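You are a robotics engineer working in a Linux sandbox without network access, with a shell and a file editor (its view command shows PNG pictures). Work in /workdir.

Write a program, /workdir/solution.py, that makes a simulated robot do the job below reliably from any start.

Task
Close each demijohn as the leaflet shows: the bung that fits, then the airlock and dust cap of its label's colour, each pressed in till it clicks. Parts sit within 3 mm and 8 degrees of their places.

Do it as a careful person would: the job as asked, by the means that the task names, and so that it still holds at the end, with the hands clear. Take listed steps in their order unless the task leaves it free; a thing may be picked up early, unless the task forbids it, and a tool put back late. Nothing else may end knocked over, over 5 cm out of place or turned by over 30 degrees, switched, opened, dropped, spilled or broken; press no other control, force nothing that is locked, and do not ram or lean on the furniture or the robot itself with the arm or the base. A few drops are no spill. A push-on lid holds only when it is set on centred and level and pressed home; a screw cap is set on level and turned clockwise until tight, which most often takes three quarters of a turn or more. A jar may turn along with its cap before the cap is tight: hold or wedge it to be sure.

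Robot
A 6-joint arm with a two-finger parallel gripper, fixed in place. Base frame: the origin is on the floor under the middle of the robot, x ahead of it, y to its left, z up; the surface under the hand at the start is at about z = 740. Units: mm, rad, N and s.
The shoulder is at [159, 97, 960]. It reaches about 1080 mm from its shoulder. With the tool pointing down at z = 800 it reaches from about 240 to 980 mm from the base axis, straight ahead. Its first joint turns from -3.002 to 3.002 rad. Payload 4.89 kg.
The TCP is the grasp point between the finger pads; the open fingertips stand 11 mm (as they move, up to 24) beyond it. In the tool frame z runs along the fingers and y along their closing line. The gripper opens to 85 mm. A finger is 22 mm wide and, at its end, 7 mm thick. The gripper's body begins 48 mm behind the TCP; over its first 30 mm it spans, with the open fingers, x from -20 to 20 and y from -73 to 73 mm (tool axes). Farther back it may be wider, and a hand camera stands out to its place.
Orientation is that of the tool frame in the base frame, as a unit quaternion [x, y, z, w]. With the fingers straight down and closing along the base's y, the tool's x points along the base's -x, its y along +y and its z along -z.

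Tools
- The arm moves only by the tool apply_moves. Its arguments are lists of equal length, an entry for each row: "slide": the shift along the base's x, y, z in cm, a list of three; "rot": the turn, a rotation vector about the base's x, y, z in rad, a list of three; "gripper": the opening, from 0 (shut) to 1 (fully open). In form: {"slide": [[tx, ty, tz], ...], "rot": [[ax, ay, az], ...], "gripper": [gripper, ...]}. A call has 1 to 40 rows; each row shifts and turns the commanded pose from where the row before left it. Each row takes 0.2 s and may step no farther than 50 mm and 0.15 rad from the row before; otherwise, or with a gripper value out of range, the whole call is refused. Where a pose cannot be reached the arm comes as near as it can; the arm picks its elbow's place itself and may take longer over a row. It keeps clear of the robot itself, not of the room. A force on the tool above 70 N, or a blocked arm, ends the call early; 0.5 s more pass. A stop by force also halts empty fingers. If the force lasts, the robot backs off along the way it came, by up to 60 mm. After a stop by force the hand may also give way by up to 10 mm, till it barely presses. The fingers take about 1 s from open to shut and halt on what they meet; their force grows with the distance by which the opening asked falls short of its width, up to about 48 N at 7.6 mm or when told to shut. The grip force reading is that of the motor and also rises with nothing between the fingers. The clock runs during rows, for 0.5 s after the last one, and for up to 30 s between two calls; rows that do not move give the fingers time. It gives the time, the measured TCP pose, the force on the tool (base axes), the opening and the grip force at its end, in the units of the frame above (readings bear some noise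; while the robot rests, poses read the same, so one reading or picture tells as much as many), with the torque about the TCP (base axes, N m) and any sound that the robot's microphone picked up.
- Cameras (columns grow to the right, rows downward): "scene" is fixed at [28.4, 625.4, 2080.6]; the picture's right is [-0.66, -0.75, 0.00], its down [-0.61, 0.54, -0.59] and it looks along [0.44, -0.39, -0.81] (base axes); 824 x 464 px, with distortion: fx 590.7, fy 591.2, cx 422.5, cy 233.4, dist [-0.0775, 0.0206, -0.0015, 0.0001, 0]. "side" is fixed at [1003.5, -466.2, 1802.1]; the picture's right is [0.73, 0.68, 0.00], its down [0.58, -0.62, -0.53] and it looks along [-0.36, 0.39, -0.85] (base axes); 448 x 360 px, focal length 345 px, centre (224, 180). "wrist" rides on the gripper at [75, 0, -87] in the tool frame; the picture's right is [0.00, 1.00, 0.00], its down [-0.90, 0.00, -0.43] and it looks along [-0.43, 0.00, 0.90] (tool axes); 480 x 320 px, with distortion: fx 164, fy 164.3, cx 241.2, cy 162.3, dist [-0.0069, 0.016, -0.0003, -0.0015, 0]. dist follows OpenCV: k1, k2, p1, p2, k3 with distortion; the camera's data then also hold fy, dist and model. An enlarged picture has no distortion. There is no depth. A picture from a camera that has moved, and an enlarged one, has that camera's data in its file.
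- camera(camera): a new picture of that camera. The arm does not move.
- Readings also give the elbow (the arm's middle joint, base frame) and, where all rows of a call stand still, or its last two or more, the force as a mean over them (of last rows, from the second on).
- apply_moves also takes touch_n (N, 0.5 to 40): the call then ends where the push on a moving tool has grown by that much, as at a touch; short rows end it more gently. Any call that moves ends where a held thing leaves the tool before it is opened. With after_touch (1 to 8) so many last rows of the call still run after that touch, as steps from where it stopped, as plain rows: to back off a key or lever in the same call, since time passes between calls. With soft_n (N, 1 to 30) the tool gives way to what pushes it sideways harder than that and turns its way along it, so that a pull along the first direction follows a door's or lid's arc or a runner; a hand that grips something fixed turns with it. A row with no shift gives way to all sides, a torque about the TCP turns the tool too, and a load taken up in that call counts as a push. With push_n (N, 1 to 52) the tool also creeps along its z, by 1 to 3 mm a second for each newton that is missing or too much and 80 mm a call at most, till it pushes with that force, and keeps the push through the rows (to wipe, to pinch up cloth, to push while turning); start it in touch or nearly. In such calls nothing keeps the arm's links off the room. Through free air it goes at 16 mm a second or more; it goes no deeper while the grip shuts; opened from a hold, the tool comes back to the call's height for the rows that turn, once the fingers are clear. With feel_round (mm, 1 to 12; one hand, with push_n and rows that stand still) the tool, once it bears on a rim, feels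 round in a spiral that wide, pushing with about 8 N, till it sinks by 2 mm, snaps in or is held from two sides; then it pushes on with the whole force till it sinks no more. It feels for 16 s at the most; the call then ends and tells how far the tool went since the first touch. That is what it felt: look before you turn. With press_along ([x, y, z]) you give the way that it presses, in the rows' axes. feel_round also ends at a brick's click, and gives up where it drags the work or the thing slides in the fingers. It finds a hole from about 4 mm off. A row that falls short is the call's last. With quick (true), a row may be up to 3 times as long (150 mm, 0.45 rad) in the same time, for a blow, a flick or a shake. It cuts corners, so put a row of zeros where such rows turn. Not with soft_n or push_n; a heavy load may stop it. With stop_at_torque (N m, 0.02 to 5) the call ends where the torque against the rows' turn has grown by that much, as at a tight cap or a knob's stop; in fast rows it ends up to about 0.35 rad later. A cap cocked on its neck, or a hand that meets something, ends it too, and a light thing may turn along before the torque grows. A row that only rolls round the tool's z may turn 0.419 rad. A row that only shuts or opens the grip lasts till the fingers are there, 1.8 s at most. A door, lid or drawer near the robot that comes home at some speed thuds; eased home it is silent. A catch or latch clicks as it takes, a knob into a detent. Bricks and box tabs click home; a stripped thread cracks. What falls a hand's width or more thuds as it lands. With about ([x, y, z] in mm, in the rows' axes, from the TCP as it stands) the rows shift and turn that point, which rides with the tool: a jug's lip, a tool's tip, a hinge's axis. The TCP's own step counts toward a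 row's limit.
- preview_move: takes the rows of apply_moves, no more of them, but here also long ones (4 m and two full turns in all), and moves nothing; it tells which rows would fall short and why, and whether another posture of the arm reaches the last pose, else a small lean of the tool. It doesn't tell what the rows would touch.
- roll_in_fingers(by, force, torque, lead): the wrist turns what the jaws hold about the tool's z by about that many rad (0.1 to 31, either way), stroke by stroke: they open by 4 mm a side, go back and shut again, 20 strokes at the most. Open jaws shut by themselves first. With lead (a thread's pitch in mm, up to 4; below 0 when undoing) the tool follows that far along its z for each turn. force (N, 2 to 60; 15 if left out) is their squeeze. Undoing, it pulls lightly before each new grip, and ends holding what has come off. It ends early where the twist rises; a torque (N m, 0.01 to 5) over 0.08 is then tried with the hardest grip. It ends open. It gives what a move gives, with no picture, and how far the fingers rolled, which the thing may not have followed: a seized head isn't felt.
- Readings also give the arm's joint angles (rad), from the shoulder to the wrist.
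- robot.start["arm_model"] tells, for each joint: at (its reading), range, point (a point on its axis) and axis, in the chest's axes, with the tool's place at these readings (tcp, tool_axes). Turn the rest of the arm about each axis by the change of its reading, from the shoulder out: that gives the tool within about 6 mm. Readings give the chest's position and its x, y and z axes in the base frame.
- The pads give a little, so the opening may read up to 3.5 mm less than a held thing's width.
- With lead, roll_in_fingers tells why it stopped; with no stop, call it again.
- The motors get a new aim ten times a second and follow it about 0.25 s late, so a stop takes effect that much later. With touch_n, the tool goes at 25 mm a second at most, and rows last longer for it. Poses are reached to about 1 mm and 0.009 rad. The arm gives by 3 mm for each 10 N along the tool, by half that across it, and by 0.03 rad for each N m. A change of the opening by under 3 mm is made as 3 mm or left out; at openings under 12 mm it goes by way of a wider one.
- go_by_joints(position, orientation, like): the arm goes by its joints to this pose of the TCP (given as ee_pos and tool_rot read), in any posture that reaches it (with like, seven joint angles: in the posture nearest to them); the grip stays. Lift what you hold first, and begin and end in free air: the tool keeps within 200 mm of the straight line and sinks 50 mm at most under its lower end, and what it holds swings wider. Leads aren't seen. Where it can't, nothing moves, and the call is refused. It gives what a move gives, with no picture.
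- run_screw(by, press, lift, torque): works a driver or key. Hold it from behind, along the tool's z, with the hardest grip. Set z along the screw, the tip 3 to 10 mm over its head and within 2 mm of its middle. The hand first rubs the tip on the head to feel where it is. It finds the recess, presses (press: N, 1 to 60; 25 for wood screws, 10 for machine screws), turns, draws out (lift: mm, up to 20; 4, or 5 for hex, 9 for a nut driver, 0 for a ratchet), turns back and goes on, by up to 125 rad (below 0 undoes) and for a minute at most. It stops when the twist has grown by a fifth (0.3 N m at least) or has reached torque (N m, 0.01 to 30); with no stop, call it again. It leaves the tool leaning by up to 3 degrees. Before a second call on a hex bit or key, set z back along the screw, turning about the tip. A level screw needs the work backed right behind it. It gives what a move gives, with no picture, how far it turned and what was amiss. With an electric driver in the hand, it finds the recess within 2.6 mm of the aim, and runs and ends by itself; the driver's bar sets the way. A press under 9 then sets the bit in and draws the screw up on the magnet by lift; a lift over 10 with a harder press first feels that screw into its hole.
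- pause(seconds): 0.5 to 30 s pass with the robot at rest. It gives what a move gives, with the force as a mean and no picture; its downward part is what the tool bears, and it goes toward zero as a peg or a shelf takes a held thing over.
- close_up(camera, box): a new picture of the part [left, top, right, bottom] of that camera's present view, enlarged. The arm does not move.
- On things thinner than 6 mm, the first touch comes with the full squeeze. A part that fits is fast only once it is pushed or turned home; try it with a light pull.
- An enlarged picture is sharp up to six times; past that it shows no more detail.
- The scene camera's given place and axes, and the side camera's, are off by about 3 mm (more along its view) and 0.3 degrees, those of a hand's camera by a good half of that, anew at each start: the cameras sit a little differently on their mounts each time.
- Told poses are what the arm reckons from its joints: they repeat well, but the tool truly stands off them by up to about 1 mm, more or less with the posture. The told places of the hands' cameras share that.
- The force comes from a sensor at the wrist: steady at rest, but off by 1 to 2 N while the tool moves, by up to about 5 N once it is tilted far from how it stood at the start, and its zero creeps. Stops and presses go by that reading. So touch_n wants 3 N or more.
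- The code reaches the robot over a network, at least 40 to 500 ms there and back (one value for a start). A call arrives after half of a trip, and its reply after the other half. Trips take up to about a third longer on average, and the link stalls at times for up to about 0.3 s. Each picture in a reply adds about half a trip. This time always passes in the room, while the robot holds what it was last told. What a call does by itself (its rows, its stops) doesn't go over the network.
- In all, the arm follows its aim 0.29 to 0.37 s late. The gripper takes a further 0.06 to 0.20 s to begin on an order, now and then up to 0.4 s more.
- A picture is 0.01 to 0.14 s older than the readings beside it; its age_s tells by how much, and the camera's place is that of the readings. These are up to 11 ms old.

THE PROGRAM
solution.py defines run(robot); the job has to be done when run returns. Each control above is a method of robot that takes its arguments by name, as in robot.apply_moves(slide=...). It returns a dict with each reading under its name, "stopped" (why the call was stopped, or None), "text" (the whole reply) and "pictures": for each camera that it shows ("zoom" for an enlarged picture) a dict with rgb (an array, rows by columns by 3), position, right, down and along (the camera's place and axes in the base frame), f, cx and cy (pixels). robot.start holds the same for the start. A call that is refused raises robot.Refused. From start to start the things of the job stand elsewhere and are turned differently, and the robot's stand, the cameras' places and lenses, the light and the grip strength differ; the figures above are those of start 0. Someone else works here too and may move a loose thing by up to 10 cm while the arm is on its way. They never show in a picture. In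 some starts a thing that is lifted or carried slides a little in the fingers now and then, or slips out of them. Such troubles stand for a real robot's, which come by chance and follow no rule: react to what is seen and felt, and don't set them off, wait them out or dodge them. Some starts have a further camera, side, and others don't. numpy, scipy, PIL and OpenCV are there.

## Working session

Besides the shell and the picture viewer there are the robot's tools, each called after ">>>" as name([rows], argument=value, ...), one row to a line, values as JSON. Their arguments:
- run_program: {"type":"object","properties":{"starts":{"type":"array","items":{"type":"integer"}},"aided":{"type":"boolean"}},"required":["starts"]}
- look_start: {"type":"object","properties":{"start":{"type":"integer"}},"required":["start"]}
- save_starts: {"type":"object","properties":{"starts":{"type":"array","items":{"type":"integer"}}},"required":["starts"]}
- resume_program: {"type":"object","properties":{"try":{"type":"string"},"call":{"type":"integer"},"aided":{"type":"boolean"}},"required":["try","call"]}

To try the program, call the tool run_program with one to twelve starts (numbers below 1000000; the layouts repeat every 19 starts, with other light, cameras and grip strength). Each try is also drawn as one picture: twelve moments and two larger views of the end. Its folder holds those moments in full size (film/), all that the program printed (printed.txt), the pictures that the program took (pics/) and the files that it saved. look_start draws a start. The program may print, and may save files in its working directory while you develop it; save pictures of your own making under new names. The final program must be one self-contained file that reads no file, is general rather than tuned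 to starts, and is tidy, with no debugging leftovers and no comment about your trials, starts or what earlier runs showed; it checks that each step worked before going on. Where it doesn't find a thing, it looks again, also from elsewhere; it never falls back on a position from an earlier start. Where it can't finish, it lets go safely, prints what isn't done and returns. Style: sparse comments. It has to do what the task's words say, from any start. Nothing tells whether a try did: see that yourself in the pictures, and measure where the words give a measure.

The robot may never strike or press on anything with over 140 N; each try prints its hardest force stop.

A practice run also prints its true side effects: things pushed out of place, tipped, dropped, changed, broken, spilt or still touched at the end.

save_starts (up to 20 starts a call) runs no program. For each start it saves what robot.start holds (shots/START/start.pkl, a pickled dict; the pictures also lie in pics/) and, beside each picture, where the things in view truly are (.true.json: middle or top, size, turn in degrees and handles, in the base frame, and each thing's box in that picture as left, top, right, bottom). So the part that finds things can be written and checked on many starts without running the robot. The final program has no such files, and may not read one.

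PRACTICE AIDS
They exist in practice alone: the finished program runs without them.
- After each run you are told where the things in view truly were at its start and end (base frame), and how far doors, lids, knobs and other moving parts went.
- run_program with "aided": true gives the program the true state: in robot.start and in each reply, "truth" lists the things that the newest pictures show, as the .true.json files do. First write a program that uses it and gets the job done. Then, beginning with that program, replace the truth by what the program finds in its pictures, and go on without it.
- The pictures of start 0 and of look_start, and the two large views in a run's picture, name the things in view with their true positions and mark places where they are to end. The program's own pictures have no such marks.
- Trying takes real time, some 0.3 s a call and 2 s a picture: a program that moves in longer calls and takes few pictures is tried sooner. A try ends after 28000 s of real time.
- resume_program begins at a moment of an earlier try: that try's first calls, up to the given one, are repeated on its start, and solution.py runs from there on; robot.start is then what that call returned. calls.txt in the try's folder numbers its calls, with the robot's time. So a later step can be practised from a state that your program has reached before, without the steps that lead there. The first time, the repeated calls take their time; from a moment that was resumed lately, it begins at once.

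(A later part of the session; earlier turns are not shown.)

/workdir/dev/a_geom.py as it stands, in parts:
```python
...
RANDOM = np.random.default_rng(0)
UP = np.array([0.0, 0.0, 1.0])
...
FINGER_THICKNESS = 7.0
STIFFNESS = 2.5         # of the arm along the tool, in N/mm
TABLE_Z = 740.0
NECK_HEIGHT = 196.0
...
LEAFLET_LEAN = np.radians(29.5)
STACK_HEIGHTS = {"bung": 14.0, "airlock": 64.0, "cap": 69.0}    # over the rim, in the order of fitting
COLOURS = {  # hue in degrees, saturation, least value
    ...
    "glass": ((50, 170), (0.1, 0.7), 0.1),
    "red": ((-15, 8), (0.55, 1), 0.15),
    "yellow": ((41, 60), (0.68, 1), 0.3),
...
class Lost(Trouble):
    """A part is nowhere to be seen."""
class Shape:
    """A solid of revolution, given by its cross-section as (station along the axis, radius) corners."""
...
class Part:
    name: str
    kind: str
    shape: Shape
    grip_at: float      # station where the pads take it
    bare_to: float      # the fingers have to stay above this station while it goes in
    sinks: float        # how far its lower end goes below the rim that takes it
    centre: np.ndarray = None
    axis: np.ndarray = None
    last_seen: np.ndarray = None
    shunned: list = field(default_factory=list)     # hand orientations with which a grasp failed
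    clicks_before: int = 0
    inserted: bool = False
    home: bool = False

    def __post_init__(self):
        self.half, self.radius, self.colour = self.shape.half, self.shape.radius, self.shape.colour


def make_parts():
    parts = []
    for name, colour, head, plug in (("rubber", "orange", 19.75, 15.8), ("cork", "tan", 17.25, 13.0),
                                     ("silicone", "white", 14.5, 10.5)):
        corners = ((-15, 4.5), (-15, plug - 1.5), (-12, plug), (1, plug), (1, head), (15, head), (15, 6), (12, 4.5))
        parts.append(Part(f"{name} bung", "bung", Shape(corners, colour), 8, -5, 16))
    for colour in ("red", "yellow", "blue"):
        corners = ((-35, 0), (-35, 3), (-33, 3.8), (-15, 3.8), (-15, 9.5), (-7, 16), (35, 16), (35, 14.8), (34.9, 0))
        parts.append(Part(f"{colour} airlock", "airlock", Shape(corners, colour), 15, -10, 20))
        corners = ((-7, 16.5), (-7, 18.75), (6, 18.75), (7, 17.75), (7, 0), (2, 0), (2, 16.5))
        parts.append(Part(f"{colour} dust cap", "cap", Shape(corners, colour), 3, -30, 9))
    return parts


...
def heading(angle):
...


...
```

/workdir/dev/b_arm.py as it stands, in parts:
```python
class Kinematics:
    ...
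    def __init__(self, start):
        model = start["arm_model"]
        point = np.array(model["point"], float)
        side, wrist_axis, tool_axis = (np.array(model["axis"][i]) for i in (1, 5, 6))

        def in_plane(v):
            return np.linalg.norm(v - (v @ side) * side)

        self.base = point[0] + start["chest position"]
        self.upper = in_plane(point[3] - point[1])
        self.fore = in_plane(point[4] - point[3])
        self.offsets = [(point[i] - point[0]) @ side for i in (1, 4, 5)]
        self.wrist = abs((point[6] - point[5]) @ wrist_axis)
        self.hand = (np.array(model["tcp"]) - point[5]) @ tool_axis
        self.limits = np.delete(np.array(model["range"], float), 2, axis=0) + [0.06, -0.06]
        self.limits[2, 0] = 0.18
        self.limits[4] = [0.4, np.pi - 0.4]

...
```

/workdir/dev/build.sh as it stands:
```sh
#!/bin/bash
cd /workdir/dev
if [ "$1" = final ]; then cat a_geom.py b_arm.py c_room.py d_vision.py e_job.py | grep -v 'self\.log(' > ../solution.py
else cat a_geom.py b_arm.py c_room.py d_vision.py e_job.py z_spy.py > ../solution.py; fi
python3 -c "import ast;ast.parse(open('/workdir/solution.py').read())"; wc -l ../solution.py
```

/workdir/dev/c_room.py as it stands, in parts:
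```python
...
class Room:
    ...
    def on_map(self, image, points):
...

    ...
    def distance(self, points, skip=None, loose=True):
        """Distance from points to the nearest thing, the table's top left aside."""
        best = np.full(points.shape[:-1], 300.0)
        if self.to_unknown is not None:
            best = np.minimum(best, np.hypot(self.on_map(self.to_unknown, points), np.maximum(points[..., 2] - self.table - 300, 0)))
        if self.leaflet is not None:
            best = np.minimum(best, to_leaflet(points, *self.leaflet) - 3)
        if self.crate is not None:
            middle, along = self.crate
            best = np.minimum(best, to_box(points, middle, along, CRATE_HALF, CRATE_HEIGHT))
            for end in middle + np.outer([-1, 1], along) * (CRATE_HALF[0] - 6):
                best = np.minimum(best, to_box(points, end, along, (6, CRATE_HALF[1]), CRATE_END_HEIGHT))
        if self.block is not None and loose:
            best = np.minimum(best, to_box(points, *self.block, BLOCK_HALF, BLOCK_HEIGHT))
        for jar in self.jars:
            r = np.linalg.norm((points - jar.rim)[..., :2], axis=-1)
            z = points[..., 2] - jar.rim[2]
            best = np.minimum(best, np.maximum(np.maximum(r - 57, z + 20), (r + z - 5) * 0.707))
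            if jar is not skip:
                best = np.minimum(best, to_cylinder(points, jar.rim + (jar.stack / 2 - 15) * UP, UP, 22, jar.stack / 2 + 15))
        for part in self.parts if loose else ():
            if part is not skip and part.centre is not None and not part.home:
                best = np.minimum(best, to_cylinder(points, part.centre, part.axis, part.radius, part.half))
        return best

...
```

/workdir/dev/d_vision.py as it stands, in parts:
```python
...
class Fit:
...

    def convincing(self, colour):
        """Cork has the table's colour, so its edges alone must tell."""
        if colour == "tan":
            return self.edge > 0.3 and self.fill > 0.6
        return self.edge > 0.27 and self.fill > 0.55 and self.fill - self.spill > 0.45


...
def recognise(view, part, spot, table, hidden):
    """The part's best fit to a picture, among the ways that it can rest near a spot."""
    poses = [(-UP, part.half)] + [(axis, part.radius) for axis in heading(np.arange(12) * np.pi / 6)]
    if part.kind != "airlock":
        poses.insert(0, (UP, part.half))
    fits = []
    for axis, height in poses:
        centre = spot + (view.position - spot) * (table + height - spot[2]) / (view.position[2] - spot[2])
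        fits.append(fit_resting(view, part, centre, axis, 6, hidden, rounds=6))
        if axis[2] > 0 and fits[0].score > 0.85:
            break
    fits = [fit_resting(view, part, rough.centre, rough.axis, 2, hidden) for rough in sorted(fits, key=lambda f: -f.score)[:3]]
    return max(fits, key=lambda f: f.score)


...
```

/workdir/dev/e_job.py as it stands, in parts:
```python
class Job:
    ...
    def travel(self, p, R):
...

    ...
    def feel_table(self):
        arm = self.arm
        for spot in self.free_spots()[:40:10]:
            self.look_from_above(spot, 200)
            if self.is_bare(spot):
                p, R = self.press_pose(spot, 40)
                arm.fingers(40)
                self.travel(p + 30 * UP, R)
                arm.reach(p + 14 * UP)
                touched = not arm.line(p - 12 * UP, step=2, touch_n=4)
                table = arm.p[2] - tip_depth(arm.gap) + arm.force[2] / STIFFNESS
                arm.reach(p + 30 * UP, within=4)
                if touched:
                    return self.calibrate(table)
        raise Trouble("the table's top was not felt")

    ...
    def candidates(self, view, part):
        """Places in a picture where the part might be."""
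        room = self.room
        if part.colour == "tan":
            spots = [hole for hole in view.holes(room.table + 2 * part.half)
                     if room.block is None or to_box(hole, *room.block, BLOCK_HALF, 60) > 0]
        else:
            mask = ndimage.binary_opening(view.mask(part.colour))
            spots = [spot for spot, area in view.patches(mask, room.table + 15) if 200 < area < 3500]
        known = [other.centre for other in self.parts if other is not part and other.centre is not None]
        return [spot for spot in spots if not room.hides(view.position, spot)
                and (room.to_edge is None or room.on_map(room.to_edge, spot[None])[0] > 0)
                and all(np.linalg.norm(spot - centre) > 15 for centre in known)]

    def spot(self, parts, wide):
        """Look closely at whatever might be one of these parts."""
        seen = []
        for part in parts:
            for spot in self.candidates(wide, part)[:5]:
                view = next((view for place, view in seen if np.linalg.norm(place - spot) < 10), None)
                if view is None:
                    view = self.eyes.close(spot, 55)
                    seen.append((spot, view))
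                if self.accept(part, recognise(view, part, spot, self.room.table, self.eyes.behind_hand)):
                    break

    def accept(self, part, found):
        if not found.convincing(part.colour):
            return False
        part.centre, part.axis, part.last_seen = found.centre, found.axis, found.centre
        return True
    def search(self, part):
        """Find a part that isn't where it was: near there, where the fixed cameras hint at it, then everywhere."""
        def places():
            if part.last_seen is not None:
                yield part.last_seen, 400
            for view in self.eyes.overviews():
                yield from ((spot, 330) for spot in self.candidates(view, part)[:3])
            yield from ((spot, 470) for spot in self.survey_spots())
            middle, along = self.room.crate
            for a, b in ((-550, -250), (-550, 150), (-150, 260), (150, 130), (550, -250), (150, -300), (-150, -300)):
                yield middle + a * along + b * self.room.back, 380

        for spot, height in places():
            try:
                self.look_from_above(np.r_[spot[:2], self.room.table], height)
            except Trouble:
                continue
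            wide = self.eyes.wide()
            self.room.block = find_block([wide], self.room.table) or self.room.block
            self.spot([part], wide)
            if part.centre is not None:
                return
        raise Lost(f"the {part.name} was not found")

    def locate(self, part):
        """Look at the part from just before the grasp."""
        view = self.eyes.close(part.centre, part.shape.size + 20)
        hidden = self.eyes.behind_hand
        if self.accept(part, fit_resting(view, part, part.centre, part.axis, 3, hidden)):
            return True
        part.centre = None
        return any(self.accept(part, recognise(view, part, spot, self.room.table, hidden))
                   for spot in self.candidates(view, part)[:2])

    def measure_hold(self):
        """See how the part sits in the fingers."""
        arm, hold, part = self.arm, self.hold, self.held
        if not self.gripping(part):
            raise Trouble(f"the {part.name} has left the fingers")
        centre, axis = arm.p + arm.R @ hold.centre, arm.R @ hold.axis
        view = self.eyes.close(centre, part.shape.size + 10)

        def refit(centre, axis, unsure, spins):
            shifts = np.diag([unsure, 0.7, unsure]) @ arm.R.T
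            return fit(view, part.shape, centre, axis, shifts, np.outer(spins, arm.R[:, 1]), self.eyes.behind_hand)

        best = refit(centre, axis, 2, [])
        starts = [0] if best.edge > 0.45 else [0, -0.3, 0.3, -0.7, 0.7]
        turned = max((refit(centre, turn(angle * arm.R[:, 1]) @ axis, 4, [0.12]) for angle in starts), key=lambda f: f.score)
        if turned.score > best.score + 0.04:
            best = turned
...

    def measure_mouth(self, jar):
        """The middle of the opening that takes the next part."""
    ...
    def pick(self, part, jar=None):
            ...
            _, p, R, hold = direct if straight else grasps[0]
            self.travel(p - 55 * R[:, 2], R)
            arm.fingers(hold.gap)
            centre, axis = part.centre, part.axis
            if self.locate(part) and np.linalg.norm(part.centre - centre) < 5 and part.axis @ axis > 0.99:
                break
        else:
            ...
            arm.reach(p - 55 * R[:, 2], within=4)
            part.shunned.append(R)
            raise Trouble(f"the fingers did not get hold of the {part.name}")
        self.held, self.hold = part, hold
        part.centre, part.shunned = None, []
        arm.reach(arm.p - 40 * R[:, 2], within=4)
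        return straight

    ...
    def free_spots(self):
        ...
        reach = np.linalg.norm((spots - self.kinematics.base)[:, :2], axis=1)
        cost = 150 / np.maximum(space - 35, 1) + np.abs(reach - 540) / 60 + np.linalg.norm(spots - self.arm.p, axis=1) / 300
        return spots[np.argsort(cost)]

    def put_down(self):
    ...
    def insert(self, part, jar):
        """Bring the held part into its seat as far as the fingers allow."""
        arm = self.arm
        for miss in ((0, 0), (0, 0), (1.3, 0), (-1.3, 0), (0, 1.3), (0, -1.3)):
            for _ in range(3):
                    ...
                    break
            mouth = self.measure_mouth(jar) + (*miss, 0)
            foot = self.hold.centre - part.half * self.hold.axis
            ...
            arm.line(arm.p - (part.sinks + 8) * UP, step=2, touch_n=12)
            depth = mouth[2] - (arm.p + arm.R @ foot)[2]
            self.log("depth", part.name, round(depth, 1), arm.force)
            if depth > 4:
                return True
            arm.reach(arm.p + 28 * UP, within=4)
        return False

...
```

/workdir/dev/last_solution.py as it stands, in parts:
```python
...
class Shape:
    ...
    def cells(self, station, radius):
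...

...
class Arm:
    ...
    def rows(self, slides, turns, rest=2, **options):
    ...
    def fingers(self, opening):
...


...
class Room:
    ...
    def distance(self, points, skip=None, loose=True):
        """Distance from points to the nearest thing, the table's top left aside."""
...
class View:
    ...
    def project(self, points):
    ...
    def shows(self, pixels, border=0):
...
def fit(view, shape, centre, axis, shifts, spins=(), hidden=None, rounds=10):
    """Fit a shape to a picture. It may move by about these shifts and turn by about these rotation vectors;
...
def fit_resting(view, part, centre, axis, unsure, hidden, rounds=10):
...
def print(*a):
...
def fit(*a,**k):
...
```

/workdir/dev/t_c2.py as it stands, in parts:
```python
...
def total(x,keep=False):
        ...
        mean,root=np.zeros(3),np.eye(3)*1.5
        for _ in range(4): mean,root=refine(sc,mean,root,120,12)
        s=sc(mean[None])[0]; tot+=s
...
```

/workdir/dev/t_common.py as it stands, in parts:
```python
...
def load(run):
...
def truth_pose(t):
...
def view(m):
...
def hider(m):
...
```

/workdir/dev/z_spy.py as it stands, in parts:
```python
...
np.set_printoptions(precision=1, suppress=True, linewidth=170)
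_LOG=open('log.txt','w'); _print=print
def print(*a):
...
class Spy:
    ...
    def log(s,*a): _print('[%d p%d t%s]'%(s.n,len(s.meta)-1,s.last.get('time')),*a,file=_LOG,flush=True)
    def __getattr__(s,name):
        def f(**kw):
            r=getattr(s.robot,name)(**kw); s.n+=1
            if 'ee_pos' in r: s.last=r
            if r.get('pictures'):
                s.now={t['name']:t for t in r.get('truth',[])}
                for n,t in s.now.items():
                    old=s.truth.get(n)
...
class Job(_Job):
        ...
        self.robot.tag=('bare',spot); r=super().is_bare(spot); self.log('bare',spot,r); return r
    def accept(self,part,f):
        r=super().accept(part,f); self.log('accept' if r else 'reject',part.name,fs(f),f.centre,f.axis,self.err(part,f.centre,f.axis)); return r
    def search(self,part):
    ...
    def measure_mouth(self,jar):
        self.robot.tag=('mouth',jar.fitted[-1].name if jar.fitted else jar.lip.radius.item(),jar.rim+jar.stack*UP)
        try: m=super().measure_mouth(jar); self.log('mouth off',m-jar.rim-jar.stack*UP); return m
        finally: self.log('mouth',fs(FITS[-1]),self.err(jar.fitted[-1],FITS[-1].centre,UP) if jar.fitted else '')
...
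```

View /workdir/my/m.png

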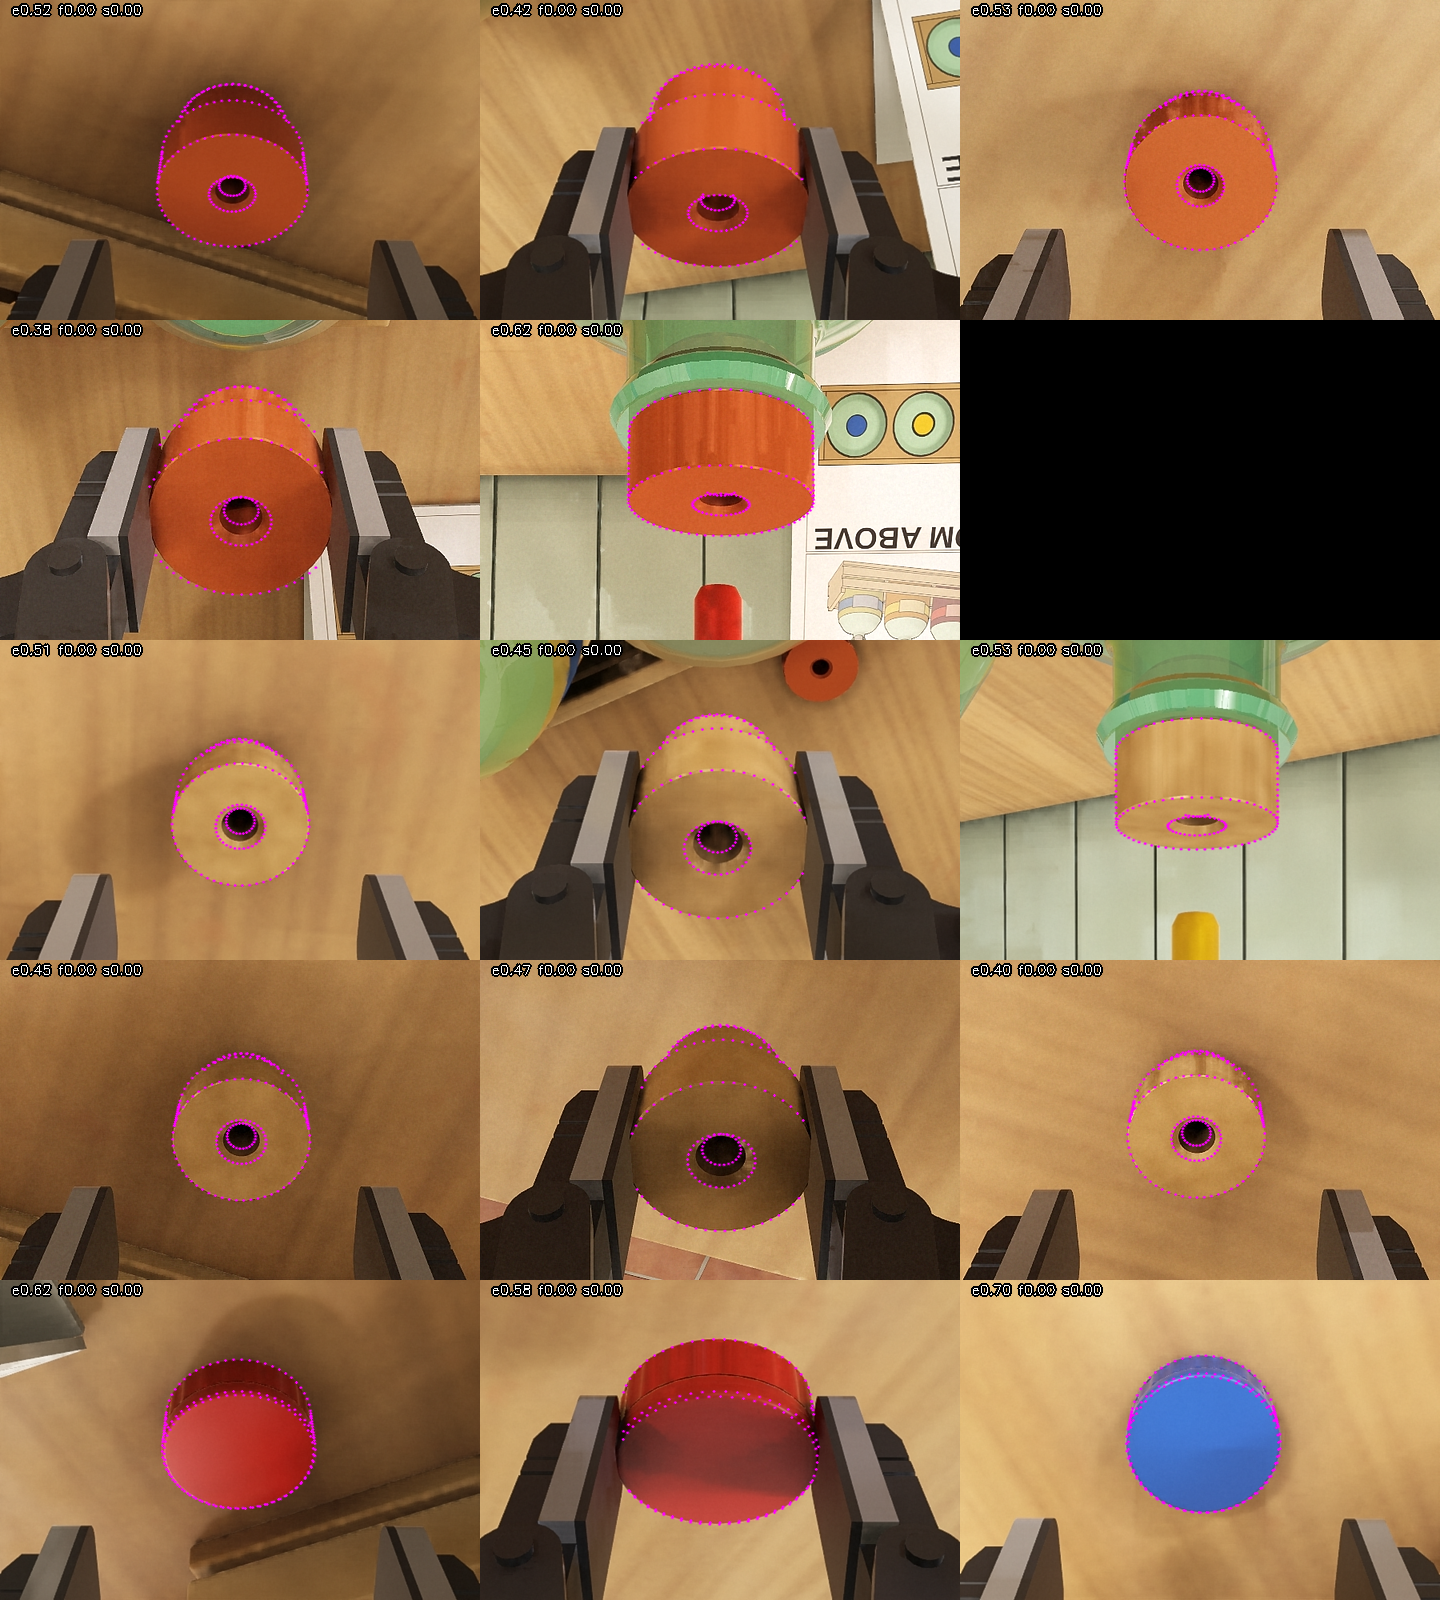

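```bash
cd /workdir/dev; python3 - <<'E'
import re
def sub(f,a,b,n=1):
    s=open(f).read(); assert s.count(a)>=1,(f,a); open(f,'w').write(s.replace(a,b) if n==0 else s.replace(a,b,n))
sub('a_geom.py','''(("rubber", "orange", 19.75, 15.8), ("cork", "tan", 17.25, 13.0),
                                     ("silicone", "white", 14.5, 10.5)):
        corners = ((-15, 4.5), (-15, plug - 1.5), (-12, plug), (1, plug), (1, head), (15, head), (15, 6), (12, 4.5))
        parts.append(Part(f"{name} bung", "bung", Shape(corners, colour), 8, -5, 16))''','''(("rubber", "orange", 19.75, 16.2), ("cork", "tan", 17.1, 13.5),
                                     ("silicone", "white", 14.45, 11.0)):
        corners = ((-15, 4.4), (-15, plug - 1.3), (-12.5, plug), (0, plug), (0, head), (15, head), (15, 6), (13.3, 4.4))
        parts.append(Part(f"{name} bung", "bung", Shape(corners, colour), 8, -5, 15))''')
sub('a_geom.py','((-7, 16.5), (-7, 18.75), (6, 18.75), (7, 17.75), (7, 0)','((-7, 16.5), (-7, 18.9), (6.25, 18.9), (7, 18.4), (7, 0)')
sub('a_geom.py','{"bung": 14.0, "airlock": 64.0, "cap": 69.0}','{"bung": 15.0, "airlock": 65.0, "cap": 70.0}')
sub('a_geom.py','STIFFNESS = 2.5         # of the arm along the tool, in N/mm\n','MAST = np.array([-81.0, -170.0])    # the post on the robot\'s own stand\nMAST_KEEP_OFF = 60.0\n')
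sub('e_job.py',' + arm.force[2] / STIFFNESS','')
sub('b_arm.py','[0.4, np.pi - 0.4]','[0.4, 2.52]')
sub('c_room.py','best = np.full(points.shape[:-1], 300.0)','best = np.minimum(np.linalg.norm(points[..., :2] - MAST, axis=-1) - MAST_KEEP_OFF, 300.0)')
E
cat > t_c3.py <<'E'
from t_common import *
parts={p.name:p for p in make_parts()}
for run in sys.argv[1:]:
  for i,m in enumerate(load(run)):
    k=m['tag'][0]
    if k in('locate','hold','mouth') and isinstance(m['tag'][1],str) and m['tag'][1] in m['truth']:
        p=parts[m['tag'][1]]; t=m['truth'][p.name]; c,a=truth_pose(t); V=view(m); h=hider(m); c=c+(m['table']-740)*UP
        if not V.shows(V.project(c)): continue
        if k=='hold':
            R=m['R']; c0=m['p']+R@m['tag'][2]; a0=R@m['tag'][3]
            f=fit(V,p.shape,c0,a0,np.diag([2,.7,2])@R.T,hidden=h); g=fit(V,p.shape,c0,a0,np.diag([4,.7,4])@R.T,[0.12*R[:,1]],hidden=h)
            print(run,i,k,p.name,'e%.2f/%.2f f%.2f'%(f.edge,g.edge,f.fill),(f.centre-c)@R,(g.centre-c)@R,'turn %.1f'%np.degrees(np.arccos(min(1,g.axis@a0))),t['tilt'])
        elif k=='locate':
            f=fit_resting(V,p,c,a,3,h); print(run,i,k,p.name,'e%.2f f%.2f'%(f.edge,f.fill),f.centre-c)
        else:
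            f=fit(V,p.shape,c,UP,np.diag([2,2,1.]),hidden=lambda P:(P[:,2]<c[2]-p.half+p.sinks)|h(P)); print(run,i,k,p.name,'e%.2f f%.2f'%(f.edge,f.fill),f.centre-c)
E
python3 t_c3.py 009_start14 009_start16 | sort -k3,3 -k5,5 -k4,4 -s; cat t_plan3.py; python3 t_plan3.py
```

```text
009_start14 39 hold blue airlock e0.47/0.46 f0.97 [-0.66  0.07  0.9 ] [-0.65  0.07  0.89] turn 0.0 0
009_start16 55 hold blue airlock e0.42/0.42 f0.98 [-0.26  1.05  0.01] [-0.23  1.05 -0.01] turn 0.2 0
009_start16 57 hold blue airlock e0.42/0.42 f0.94 [-0.68  0.88  0.23] [-0.62  0.9   0.19] turn 0.4 0
009_start14 24 hold red airlock e0.56/0.57 f0.77 [-0.76 -0.05  1.21] [-0.95 -0.05  1.33] turn 0.3 90
009_start16 66 hold red airlock e0.42/0.42 f0.88 [-0.78  0.89  0.53] [-0.77  0.89  0.53] turn 0.0 0
009_start14 42 hold yellow airlock e0.41/0.41 f0.87 [-0.37  0.48  1.4 ] [-0.41  0.49  1.43] turn 0.1 0
009_start16 77 hold yellow airlock e0.43/0.43 f0.89 [-0.39  1.2   0.85] [-0.37  1.16  0.87] turn 0.3 1
009_start14 32 hold cork bung e0.46/0.43 f0.97 [-0.76  0.47  0.25] [-1.4   0.59  1.39] turn 1.3 0
009_start14 33 hold cork bung e0.42/0.39 f0.96 [-0.66  0.46  0.24] [ 0.66  0.57 -1.75] turn 2.3 2
009_start16 26 hold cork bung e0.48/0.51 f0.95 [0.81 0.49 0.9 ] [0.58 0.49 1.19] turn 1.0 0
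009_start16 50 hold cork bung e0.42/0.44 f0.98 [1.36 0.79 0.4 ] [1.2  0.77 0.66] turn 0.7 1
009_start16 51 hold cork bung e0.36/0.47 f0.97 [ 0.8   0.92 -0.12] [ 0.84  0.94 -0.31] turn 1.6 3
009_start14 36 hold rubber bung e0.50/0.50 f0.99 [-1.51  0.49  2.  ] [-1.5   0.5   2.05] turn 0.4 0
009_start16 41 hold rubber bung e0.43/0.46 f0.97 [0.06 1.13 1.69] [0.12 1.12 1.82] turn 0.8 0
009_start16 43 hold rubber bung e0.39/0.51 f0.97 [1.28 0.66 0.57] [1.16 0.62 0.64] turn 1.9 2
009_start16 45 hold rubber bung e0.46/0.54 f0.97 [ 1.3   0.58 -0.02] [1.03 0.54 0.15] turn 1.2 2
009_start16 47 hold rubber bung e0.44/0.51 f1.00 [1.33 0.55 0.09] [1.1  0.54 0.22] turn 1.2 2
009_start14 28 hold silicone bung e0.43/0.45 f0.79 [-1.16  0.39  1.51] [-1.49  0.41  2.13] turn 0.7 0
009_start14 29 hold silicone bung e0.41/0.45 f0.93 [-2.73 -0.13  2.54] [-2.08 -0.1   1.51] turn 1.4 2
009_start16 38 hold silicone bung e0.41/0.42 f0.84 [-1.24  0.87  2.  ] [-1.28  0.87  2.09] turn 0.1 0
009_start14 45 hold blue dust cap e0.64/0.64 f0.97 [-1.44 -0.23  1.18] [-1.5  -0.23  1.26] turn 0.1 0
009_start16 80 hold blue dust cap e0.64/0.63 f0.96 [0.   0.26 1.5 ] [0.07 0.27 1.42] turn 0.1 1
009_start14 26 hold red dust cap e0.57/0.57 f0.89 [-1.03 -0.68  1.06] [-0.86 -0.68  0.79] turn 0.3 0
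009_start16 83 hold red dust cap e0.56/0.57 f0.94 [0.34 1.21 0.2 ] [0.08 1.19 0.56] turn 0.5 0
009_start14 48 hold yellow dust cap e0.59/0.59 f0.93 [-0.89 -0.3   0.88] [-0.82 -0.31  0.81] turn 0.2 0
009_start16 86 hold yellow dust cap e0.60/0.61 f0.93 [0.27 0.38 0.75] [0.36 0.4  0.65] turn 0.6 0
009_start14 38 locate blue airlock e0.63 f0.89 [-0.1  -0.8  -0.64]
009_start16 53 locate blue airlock e0.45 f0.92 [-0.32  1.03  0.13]
009_start16 54 locate blue airlock e0.57 f0.88 [-0.04  0.75 -0.32]
009_start14 23 locate red airlock e0.60 f0.78 [ 0.53  0.16 -0.44]
009_start16 59 locate red airlock e0.48 f0.47 [-0.13  0.68 -0.98]
009_start16 62 locate red airlock e0.43 f0.47 [-0.05  0.4  -0.83]
009_start16 65 locate red airlock e0.47 f0.55 [ 0.11  0.72 -0.83]
009_start14 41 locate yellow airlock e0.51 f0.81 [ 0.52 -0.41 -0.77]
009_start16 76 locate yellow airlock e0.57 f0.96 [ 1.04 -0.66 -0.57]
009_start14 31 locate cork bung e0.52 f0.95 [-0.04 -0.41  0.01]
009_start16 25 locate cork bung e0.48 f0.95 [0.23 0.19 0.37]
009_start16 49 locate cork bung e0.43 f0.96 [-0.24 -0.23  0.04]
009_start14 35 locate rubber bung e0.58 f0.98 [ 1.1  -0.42  0.01]
009_start16 40 locate rubber bung e0.56 f0.96 [-1.42  0.48  0.65]
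009_start14 27 locate silicone bung e0.67 f0.88 [-0.08  0.07  0.77]
009_start16 37 locate silicone bung e0.60 f0.83 [-0.95  0.85  0.1 ]
009_start14 44 locate blue dust cap e0.70 f0.91 [ 0.34 -0.47 -0.55]
009_start16 79 locate blue dust cap e0.67 f0.90 [-1.09  1.07 -0.84]
009_start14 25 locate red dust cap e0.62 f0.86 [ 0.1  -0.09 -0.43]
009_start16 82 locate red dust cap e0.63 f0.84 [ 0.26  1.27 -0.77]
009_start14 47 locate yellow dust cap e0.64 f0.98 [-0.25 -1.23 -0.63]
009_start16 85 locate yellow dust cap e0.63 f0.95 [0.01 1.45 0.14]
009_start14 46 mouth blue airlock e0.72 f0.57 [ 0.18 -1.   -0.99]
009_start16 81 mouth blue airlock e0.70 f0.63 [-0.18  0.52 -1.  ]
009_start16 84 mouth red airlock e0.53 f0.64 [ 0.37  1.01 -1.4 ]
009_start14 49 mouth yellow airlock e0.66 f0.90 [ 0.61 -1.21 -0.46]
009_start16 87 mouth yellow airlock e0.73 f0.74 [-0.66  0.72 -0.95]
009_start14 43 mouth cork bung e0.49 f0.97 [ 0.97 -1.37  0.23]
009_start16 78 mouth cork bung e0.52 f0.99 [1.01 0.82 0.01]
009_start16 67 mouth rubber bung e0.60 f0.97 [0.15 1.19 0.24]
009_start14 40 mouth silicone bung e0.57 f0.98 [ 0.3  -0.21  0.54]
009_start16 56 mouth silicone bung e0.51 f0.94 [0.2  0.78 0.34]
009_start16 58 mouth silicone bung e0.48 f0.89 [0.51 0.75 0.61]
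from t_common import *
for i in range(19):
    s,K,room,parts,o,u,v=setup(i); P=Planner(K,room); out=[]; t0=time.time()
    for p in parts:
        res=[]
        for st in (0,{'bung':14,'airlock':64,'cap':69}[p.kind]):
            for j in room.jars: j.stack=st
            g=P.grasps(p)
            if g:
                q,cl,mg=P.rate(g[0][1][None],g[0][2][None],-np.array([0,25,55])[None,:,None]*g[0][2][None,None,:,2],g[0][3].gap,p)
            res.append((round(g[0][0],1),round(cl[0]),round(mg[0],2),round(np.degrees(np.arccos(-g[0][2][2,2])))) if g else None)
        if res[1] is None or res[1][0]>1.6: out.append(f"{p.name} uv=({(p.centre-o)@u:.0f},{(p.centre-o)@v:.0f}) r={np.linalg.norm((p.centre-K.base)[:2]):.0f} {[tuple(map(float,r)) if r else None for r in res]}")
    print(i,f'{time.time()-t0:.1f}s',*out,sep='\n    ')
0
    2.7s
1
    2.8s
2
    2.4s
    yellow dust cap uv=(121,115) r=782 [(1.4, 24.0, 0.26, 15.0), (1.7, 20.0, 0.39, 20.0)]
3
    2.8s
4
    2.6s
    blue airlock uv=(-59,-118) r=490 [(2.9, 7.0, 0.41, 45.0), (2.9, 7.0, 0.41, 45.0)]
5
    2.6s
    yellow airlock uv=(28,146) r=876 [(0.7, 22.0, 0.33, 10.0), None]
    blue dust cap uv=(177,126) r=831 [(0.9, 25.0, 0.51, 5.0), (3.2, 6.0, 0.07, 15.0)]
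6
    2.4s
    red airlock uv=(-205,137) r=895 [(1.7, 11.0, 0.3, 16.0), (2.2, 12.0, 0.38, 45.0)]
    yellow dust cap uv=(34,126) r=861 [(1.1, 19.0, 0.4, 5.0), (4.1, 4.0, 0.01, 10.0)]
7
    2.9s
    blue dust cap uv=(236,77) r=846 [(1.0, 18.0, 0.67, 5.0), (3.9, 4.0, 0.6, 25.0)]
8
    2.9s
9
    2.8s
    red dust cap uv=(235,51) r=730 [(1.1, 23.0, 0.77, 10.0), (2.0, 14.0, 0.54, 25.0)]
10
    2.6s
    blue airlock uv=(-222,165) r=974 [(1.8, 13.0, 0.09, 10.0), None]
11
    2.9s
    blue dust cap uv=(249,69) r=813 [(0.9, 23.0, 0.85, 5.0), (2.0, 13.0, 0.61, 25.0)]
12
    2.8s
13
    2.8s
14
    2.7s
    red airlock uv=(-207,226) r=991 [(1.7, 16.0, 0.12, 16.0), None]
    red dust cap uv=(161,107) r=810 [(2.3, 12.0, 0.11, 15.0), None]
15
    2.1s
    yellow dust cap uv=(284,122) r=935 [(1.1, 23.0, 0.27, 10.0), None]
16
    2.6s
17
    2.5s
    red airlock uv=(-105,136) r=873 [(1.2, 11.0, 0.24, 10.0), None]
    blue dust cap uv=(25,117) r=855 [(1.6, 14.0, 0.23, 10.0), None]
18
    2.5s
    blue dust cap uv=(288,62) r=876 [(0.4, 31.0, 0.48, 0.0), (1.7, 23.0, 0.33, 25.0)]
```

```bash
cd /workdir/dev; cat > ed.py <<'E'
def sub(f,a,b):
    s=open('/workdir/dev/'+f).read(); assert s.count(a)==1,(f,s.count(a),a); open('/workdir/dev/'+f,'w').write(s.replace(a,b))
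E
python3 - <<'E'
from ed import sub
sub('d_vision.py','''    def convincing(self, colour):
        """Cork has the table's colour, so its edges alone must tell."""
        if colour == "tan":
            return self.edge > 0.3 and self.fill > 0.6
        return self.edge > 0.27 and self.fill > 0.55 and self.fill - self.spill > 0.45
''','''    def convincing(self, colour, least_edge=0.28):
        """Cork has the table's colour, so its edges alone must tell."""
        if colour == "tan":
            return self.edge > least_edge and self.fill > 0.6
        return self.edge > least_edge and self.fill > 0.3 and self.spill < 0.5 * self.fill
''')
sub('d_vision.py','''    poses = [(-UP, part.half)] + [(axis, part.radius) for axis in heading(np.arange(12) * np.pi / 6)]
    if part.kind != "airlock":
        poses.insert(0, (UP, part.half))
''','''    poses = [] if part.kind == "airlock" else [(UP, part.half), (-UP, part.half)]
    poses += [(axis, part.radius) for axis in heading(np.arange(12) * np.pi / 6)]
''')
sub('a_geom.py','"red": ((-15, 8), (0.55, 1), 0.15)','"red": ((-15, 10), (0.55, 1), 0.15)')
sub('a_geom.py','''    shunned: list = field(default_factory=list)     # hand orientations with which a grasp failed
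''','''    shunned: list = field(default_factory=list)     # hand orientations with which a grasp failed
    mistaken: list = field(default_factory=list)    # places where it seemed to be and was not
''')
sub('e_job.py','''        known = [other.centre for other in self.parts if other is not part and other.centre is not None]
''','''        known = part.mistaken + [other.centre for other in self.parts if other is not part and other.centre is not None]
''')
sub('e_job.py','''                if self.accept(part, recognise(view, part, spot, self.room.table, self.eyes.behind_hand)):
                    break

    def accept(self, part, found):
        if not found.convincing(part.colour):
            return False
''','''                if self.accept(part, recognise(view, part, spot, self.room.table, self.eyes.behind_hand)):
                    break

    def accept(self, part, found, least_edge=0.34):
        if not found.convincing(part.colour, least_edge) or self.room.distance(found.centre, loose=False) < 0:
            return False
''')
sub('e_job.py','''            if part.centre is not None:
                return
        raise Lost(f"the {part.name} was not found")
''','''            if part.centre is not None:
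                return
        if not part.mistaken:
            raise Lost(f"the {part.name} was not found")
        part.mistaken = []
        self.search(part)
''')
sub('e_job.py','''        if self.accept(part, fit_resting(view, part, part.centre, part.axis, 3, hidden)):
            return True
        part.centre = None
        return any(self.accept(part, recognise(view, part, spot, self.room.table, hidden))
                   for spot in self.candidates(view, part)[:2])
''','''        if self.accept(part, fit_resting(view, part, part.centre, part.axis, 3, hidden), 0.3):
            return True
        place, part.centre = part.centre, None
        for spot in self.candidates(view, part)[:2]:
            if self.accept(part, recognise(view, part, spot, self.room.table, hidden)):
                return True
        part.mistaken.append(place)
        return False
''')
sub('e_job.py','''            self.travel(p - 55 * R[:, 2], R)
            arm.fingers(hold.gap)
            centre, axis = part.centre, part.axis
            if self.locate(part) and''','''            part.shunned.append(R)
            self.travel(p - 55 * R[:, 2], R)
            arm.fingers(hold.gap)
            part.shunned.pop()
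            centre, axis = part.centre, part.axis
            if self.locate(part) and''')
sub('e_job.py','part.centre, part.shunned = None, []','part.centre, part.shunned, part.mistaken = None, [], []')
sub('e_job.py','''        cost = 150 / np.maximum(space - 35, 1) + np.abs(reach - 540) / 60 + np.linalg.norm(spots - self.arm.p, axis=1) / 300
''','''        cost = 150 / np.maximum(space - 35, 1) + np.abs(reach - 540) / 60 + np.linalg.norm(spots - self.arm.p, axis=1) / 300
        cost += np.maximum(580 - np.linalg.norm(spots[:, :2] - MAST, axis=1), 0) / 50
''')
sub('e_job.py','''        if turned.score > best.score + 0.04:''','''        if turned.score > best.score + 0.04 and turned.axis @ axis < np.cos(0.03):''')
sub('e_job.py','''        for miss in ((0, 0), (0, 0), (1.3, 0), (-1.3, 0), (0, 1.3), (0, -1.3)):''','''        for _ in range(4):''')
sub('e_job.py','''self.measure_mouth(jar) + (*miss, 0)''','''self.measure_mouth(jar)''')
sub('e_job.py','''            depth = mouth[2] - (arm.p + arm.R @ foot)[2]
            self.log("depth", part.name, round(depth, 1), arm.force)
            if depth > 4:
                return True
''','''            self.log("depth", part.name, round(mouth[2] - (arm.p + arm.R @ foot)[2], 1), arm.force)
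            if mouth[2] - (arm.p + arm.R @ foot)[2] < part.sinks / 2:
                arm.rows(np.zeros((1, 3)), np.zeros((1, 3)), push_n=12, feel_round=4, press_along=[0, 0, -1])
                self.log("felt", round(mouth[2] - (arm.p + arm.R @ foot)[2], 1), arm.force, arm.p + arm.R @ foot - mouth)
            if mouth[2] - (arm.p + arm.R @ foot)[2] > part.sinks / 2:
                return True
''')
sub('z_spy.py','''            if 'ee_pos' in r: s.last=r
''','''            if 'ee_pos' in r: s.last=r
            _print(s.n,name,{k:v for k,v in kw.items() if k not in('slide','rot','gripper')},(len(kw['slide']),np.sum(kw['slide'],0)*10,round(kw['gripper'][-1]*85,1)) if 'slide' in kw else '',' | '.join(l for l in r['text'].split('\\n') if not l.startswith(('chest','elbow','joints allow','truth'))) if not r.get('pictures') else '',file=_CALLS,flush=True)
''')
sub('z_spy.py',"_LOG=open('log.txt','w');","_LOG=open('log.txt','w'); _CALLS=open('texts.txt','w');")
sub('z_spy.py','''    def accept(self,part,f):
        r=super().accept(part,f);''','''    def accept(self,part,f,*a):
        r=super().accept(part,f,*a);''')
sub('z_spy.py',"self.log('mouth off',m-jar.rim-jar.stack*UP); return m","self.log('mouth off',m-jar.rim-jar.stack*UP); return m+MISS*heading(RANDOM.uniform(0,6.3))")
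sub('z_spy.py',"JOBS=[]\n","JOBS=[]; MISS=3.0\n")
E
./build.sh
```

```text
1452 ../solution.py
```

>>> run_program(starts=[3,14], aided=true)

```text
start 3: the program ran to its end; ended at 122 s after 46 calls; force stops 0; side effects: none; picture: runs/012_start3/film.png
truly, at the start (base frame, mm): rubber bung middle [663.0, 319.0, 755.0], turned -75.0 degrees; cork bung middle [558.0, 337.0, 755.0], turned -177.0 degrees; silicone bung middle [591.0, 126.0, 755.0], turned -101.0 degrees; red airlock middle [878.0, -173.0, 756.0], turned -166.0 degrees; yellow airlock middle [733.0, -408.0, 756.0], turned -178.0 degrees; blue airlock middle [462.0, -308.0, 756.0], turned 86.0 degrees; red dust cap middle [516.0, 171.0, 747.0], turned 75.0 degrees; yellow dust cap middle [711.0, 450.0, 747.0], turned -21.0 degrees; blue dust cap middle [792.0, 283.0, 747.0], turned -41.0 degrees; airlock block middle [638.0, -293.0, 752.0], turned -94.0 degrees
truly, at the end (base frame, mm): rubber bung middle [663.0, 319.0, 755.0], turned -75.0 degrees; cork bung middle [558.0, 337.0, 755.0], turned -177.0 degrees; silicone bung middle [591.0, 126.0, 755.0], turned -101.0 degrees; red airlock middle [878.0, -173.0, 756.0], turned -166.0 degrees; yellow airlock middle [733.0, -408.0, 756.0], turned -178.0 degrees; blue airlock middle [462.0, -308.0, 756.0], turned 86.0 degrees; red dust cap middle [516.0, 171.0, 747.0], turned 75.0 degrees; yellow dust cap middle [711.0, 450.0, 747.0], turned -21.0 degrees; blue dust cap middle [792.0, 283.0, 747.0], turned -41.0 degrees; demijohn carrier middle [695.0, 0.0, 838.0], turned -90.0 degrees; airlock block middle [638.0, -293.0, 752.0], turned -94.0 degrees; leaflet middle [967.0, 346.0, 873.0], turned -88.0 degrees
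e)
    ~~~~~~~~~~~~^^^^^^^^^^^^^^^^^^^^^^^^^^^^^^^^^^^^^^^^^^^^^^^^^^^^^^^^^^^^^^^^^
  File "solution.py", line 1318, in persist
    step()
    ~~~~^^
  File "solution.py", line 1356, in <lambda>
    self.persist(part, lambda: self.mount(part, jar_of[part]), lambda: part.home)
                               ~~~~~~~~~~^^^^^^^^^^^^^^^^^^^^
  File "solution.py", line 1292, in mount
    if not (self.held or self.pick(part, jar)):
                         ~~~~~~~~~^^^^^^^^^^^
  File "solution.py", line 1435, in pick
    r=super().pick(part,jar); self.log('picked',part.name,'straight',r,'hold',self.hold.centre,self.hold.axis,'gap',self.arm.gap,self.arm.squeeze); return r
  File "solution.py", line 1160, in pick
    if self.locate(part) and np.linalg.norm(part.centre - centre) < 5 and part.axis @ axis > 0.99:
       ~~~~~~~~~~~^^^^^^
  File "solution.py", line 1433, in locate
    self.robot.tag=('locate',part.name,part.centre,part.axis); return super().locate(part)
                                                                      ~~~~~~~~~~~~~~^^^^^^
  File "solution.py", line 1082, in locate
    if self.accept(part, fit_resting(view, part, part.centre, part.axis, 3, hidden), 0.3):
       ~~~~~~~~~~~^^^^^^^^^^^^^^^^^^^^^^^^^^^^^^^^^^^^^^^^^^^^^^^^^^^^^^^^^^^^^^^^^^^^^^^
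  File "solution.py", line 1429, in accept
    r=super().accept(part,f,*a); self.log('accept' if r else 'reject',part.name,fs(f),f.centre,f.axis,self.err(part,f.centre,f.axis)); return r
  File "solution.py", line 1046, in accept
    if not found.convincing(part.colour, least_edge) or self.room.distance(found.centre, loose=False) < 0:
                                                        ~~~~~~~~~~~~~~~~~~^^^^^^^^^^^^^^^^^^^^^^^^^^^
  File "solution.py", line 417, in distance
    best = np.minimum(best, np.hypot(self.on_map(self.to_unknown, points), np.maximum(points[..., 2] - self.table - 300, 0)))
                                     ~~~~~~~~~~~^^^^^^^^^^^^^^^^^^^^^^^^^
  File "solution.py", line 388, in on_map
    return ndimage.map_coordinates(image, np.moveaxis(cells, -1, 0), order=1, mode="nearest")
           ~~~~~~~~~~~~~~~~~~~~~~~^^^^^^^^^^^^^^^^^^^^^^^^^^^^^^^^^^^^^^^^^^^^^^^^^^^^^^^^^^^
    raise RuntimeError('input and output rank must be > 0')
RuntimeError: input and output rank must be > 0

calls 46 pics 26 cpu 40

start 14: the program ran to its end; ended at 100 s after 42 calls; force stops 0; side effects: none; picture: runs/012_start14/film.png
truly, at the start (base frame, mm): rubber bung middle [544.0, -672.0, 755.0], turned -20.0 degrees; cork bung middle [672.0, -353.0, 755.0], turned -142.0 degrees; silicone bung middle [596.0, -225.0, 755.0], turned 50.0 degrees; red airlock middle [469.0, -903.0, 756.0], turned 162.0 degrees; yellow airlock middle [275.0, -557.0, 756.0], turned -45.0 degrees; blue airlock middle [150.0, -849.0, 756.0], turned -134.0 degrees; red dust cap middle [646.0, -559.0, 747.0], turned -126.0 degrees; yellow dust cap middle [345.0, -485.0, 747.0], turned -47.0 degrees; blue dust cap middle [433.0, -422.0, 747.0], turned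 -3.0 degrees
truly, at the end (base frame, mm): rubber bung middle [544.0, -672.0, 755.0], turned -20.0 degrees; cork bung middle [672.0, -353.0, 755.0], turned -142.0 degrees; silicone bung middle [596.0, -225.0, 755.0], turned 50.0 degrees; red airlock middle [469.0, -903.0, 756.0], turned 162.0 degrees; yellow airlock middle [275.0, -557.0, 756.0], turned -45.0 degrees; blue airlock middle [150.0, -849.0, 756.0], turned -134.0 degrees; red dust cap middle [646.0, -559.0, 747.0], turned -126.0 degrees; yellow dust cap middle [345.0, -485.0, 747.0], turned -47.0 degrees; blue dust cap middle [433.0, -422.0, 747.0], turned -3.0 degrees; demijohn carrier middle [456.0, -597.0, 838.0], turned -135.0 degrees; airlock block middle [216.0, -795.0, 752.0], turned -135.0 degrees
(part), 4)
    ~~~~~~~~~~~~^^^^^^^^^^^^^^^^^^^^^^^^^^^^^^^^^^^^^^^^^^^^^^^^^^^^^^^^^^^^^^^^^^^^^^^^^^^^^^^^^^^^^^^^^^^^^^^
  File "solution.py", line 1318, in persist
    step()
    ~~~~^^
  File "solution.py", line 1353, in <lambda>
    self.persist(part, lambda: self.fetch(part), lambda: part.centre is not None and not self.awkward(part), 4)
                               ~~~~~~~~~~^^^^^^
  File "solution.py", line 1338, in fetch
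    self.pick(part)
    ~~~~~~~~~^^^^^^
  File "solution.py", line 1435, in pick
    r=super().pick(part,jar); self.log('picked',part.name,'straight',r,'hold',self.hold.centre,self.hold.axis,'gap',self.arm.gap,self.arm.squeeze); return r
  File "solution.py", line 1160, in pick
    if self.locate(part) and np.linalg.norm(part.centre - centre) < 5 and part.axis @ axis > 0.99:
       ~~~~~~~~~~~^^^^^^
  File "solution.py", line 1433, in locate
    self.robot.tag=('locate',part.name,part.centre,part.axis); return super().locate(part)
                                                                      ~~~~~~~~~~~~~~^^^^^^
  File "solution.py", line 1082, in locate
    if self.accept(part, fit_resting(view, part, part.centre, part.axis, 3, hidden), 0.3):
       ~~~~~~~~~~~^^^^^^^^^^^^^^^^^^^^^^^^^^^^^^^^^^^^^^^^^^^^^^^^^^^^^^^^^^^^^^^^^^^^^^^
  File "solution.py", line 1429, in accept
    r=super().accept(part,f,*a); self.log('accept' if r else 'reject',part.name,fs(f),f.centre,f.axis,self.err(part,f.centre,f.axis)); return r
  File "solution.py", line 1046, in accept
    if not found.convincing(part.colour, least_edge) or self.room.distance(found.centre, loose=False) < 0:
                                                        ~~~~~~~~~~~~~~~~~~^^^^^^^^^^^^^^^^^^^^^^^^^^^
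  File "solution.py", line 417, in distance
    best = np.minimum(best, np.hypot(self.on_map(self.to_unknown, points), np.maximum(points[..., 2] - self.table - 300, 0)))
                                     ~~~~~~~~~~~^^^^^^^^^^^^^^^^^^^^^^^^^
  File "solution.py", line 388, in on_map
    return ndimage.map_coordinates(image, np.moveaxis(cells, -1, 0), order=1, mode="nearest")
           ~~~~~~~~~~~~~~~~~~~~~~~^^^^^^^^^^^^^^^^^^^^^^^^^^^^^^^^^^^^^^^^^^^^^^^^^^^^^^^^^^^
    raise RuntimeError('input and output rank must be > 0')
RuntimeError: input and output rank must be > 0

calls 42 pics 24 cpu 34
```

```bash
cd /workdir/dev; python3 - <<'E'
from ed import sub
sub('c_room.py','''        return ndimage.map_coordinates(image, np.moveaxis(cells, -1, 0), order=1, mode="nearest")''','''        return ndimage.map_coordinates(image, cells.reshape(-1, 2).T, order=1, mode="nearest").reshape(cells.shape[:-1])''')
sub('e_job.py','room.on_map(room.to_edge, spot[None])[0] > 0','room.on_map(room.to_edge, spot) > 0')
sub('e_job.py','all(np.linalg.norm(spot - centre) > 15 for centre in known)','all(np.linalg.norm((spot - centre)[:2]) > 15 for centre in known)')
E
./build.sh
```

```text
1452 ../solution.py
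```

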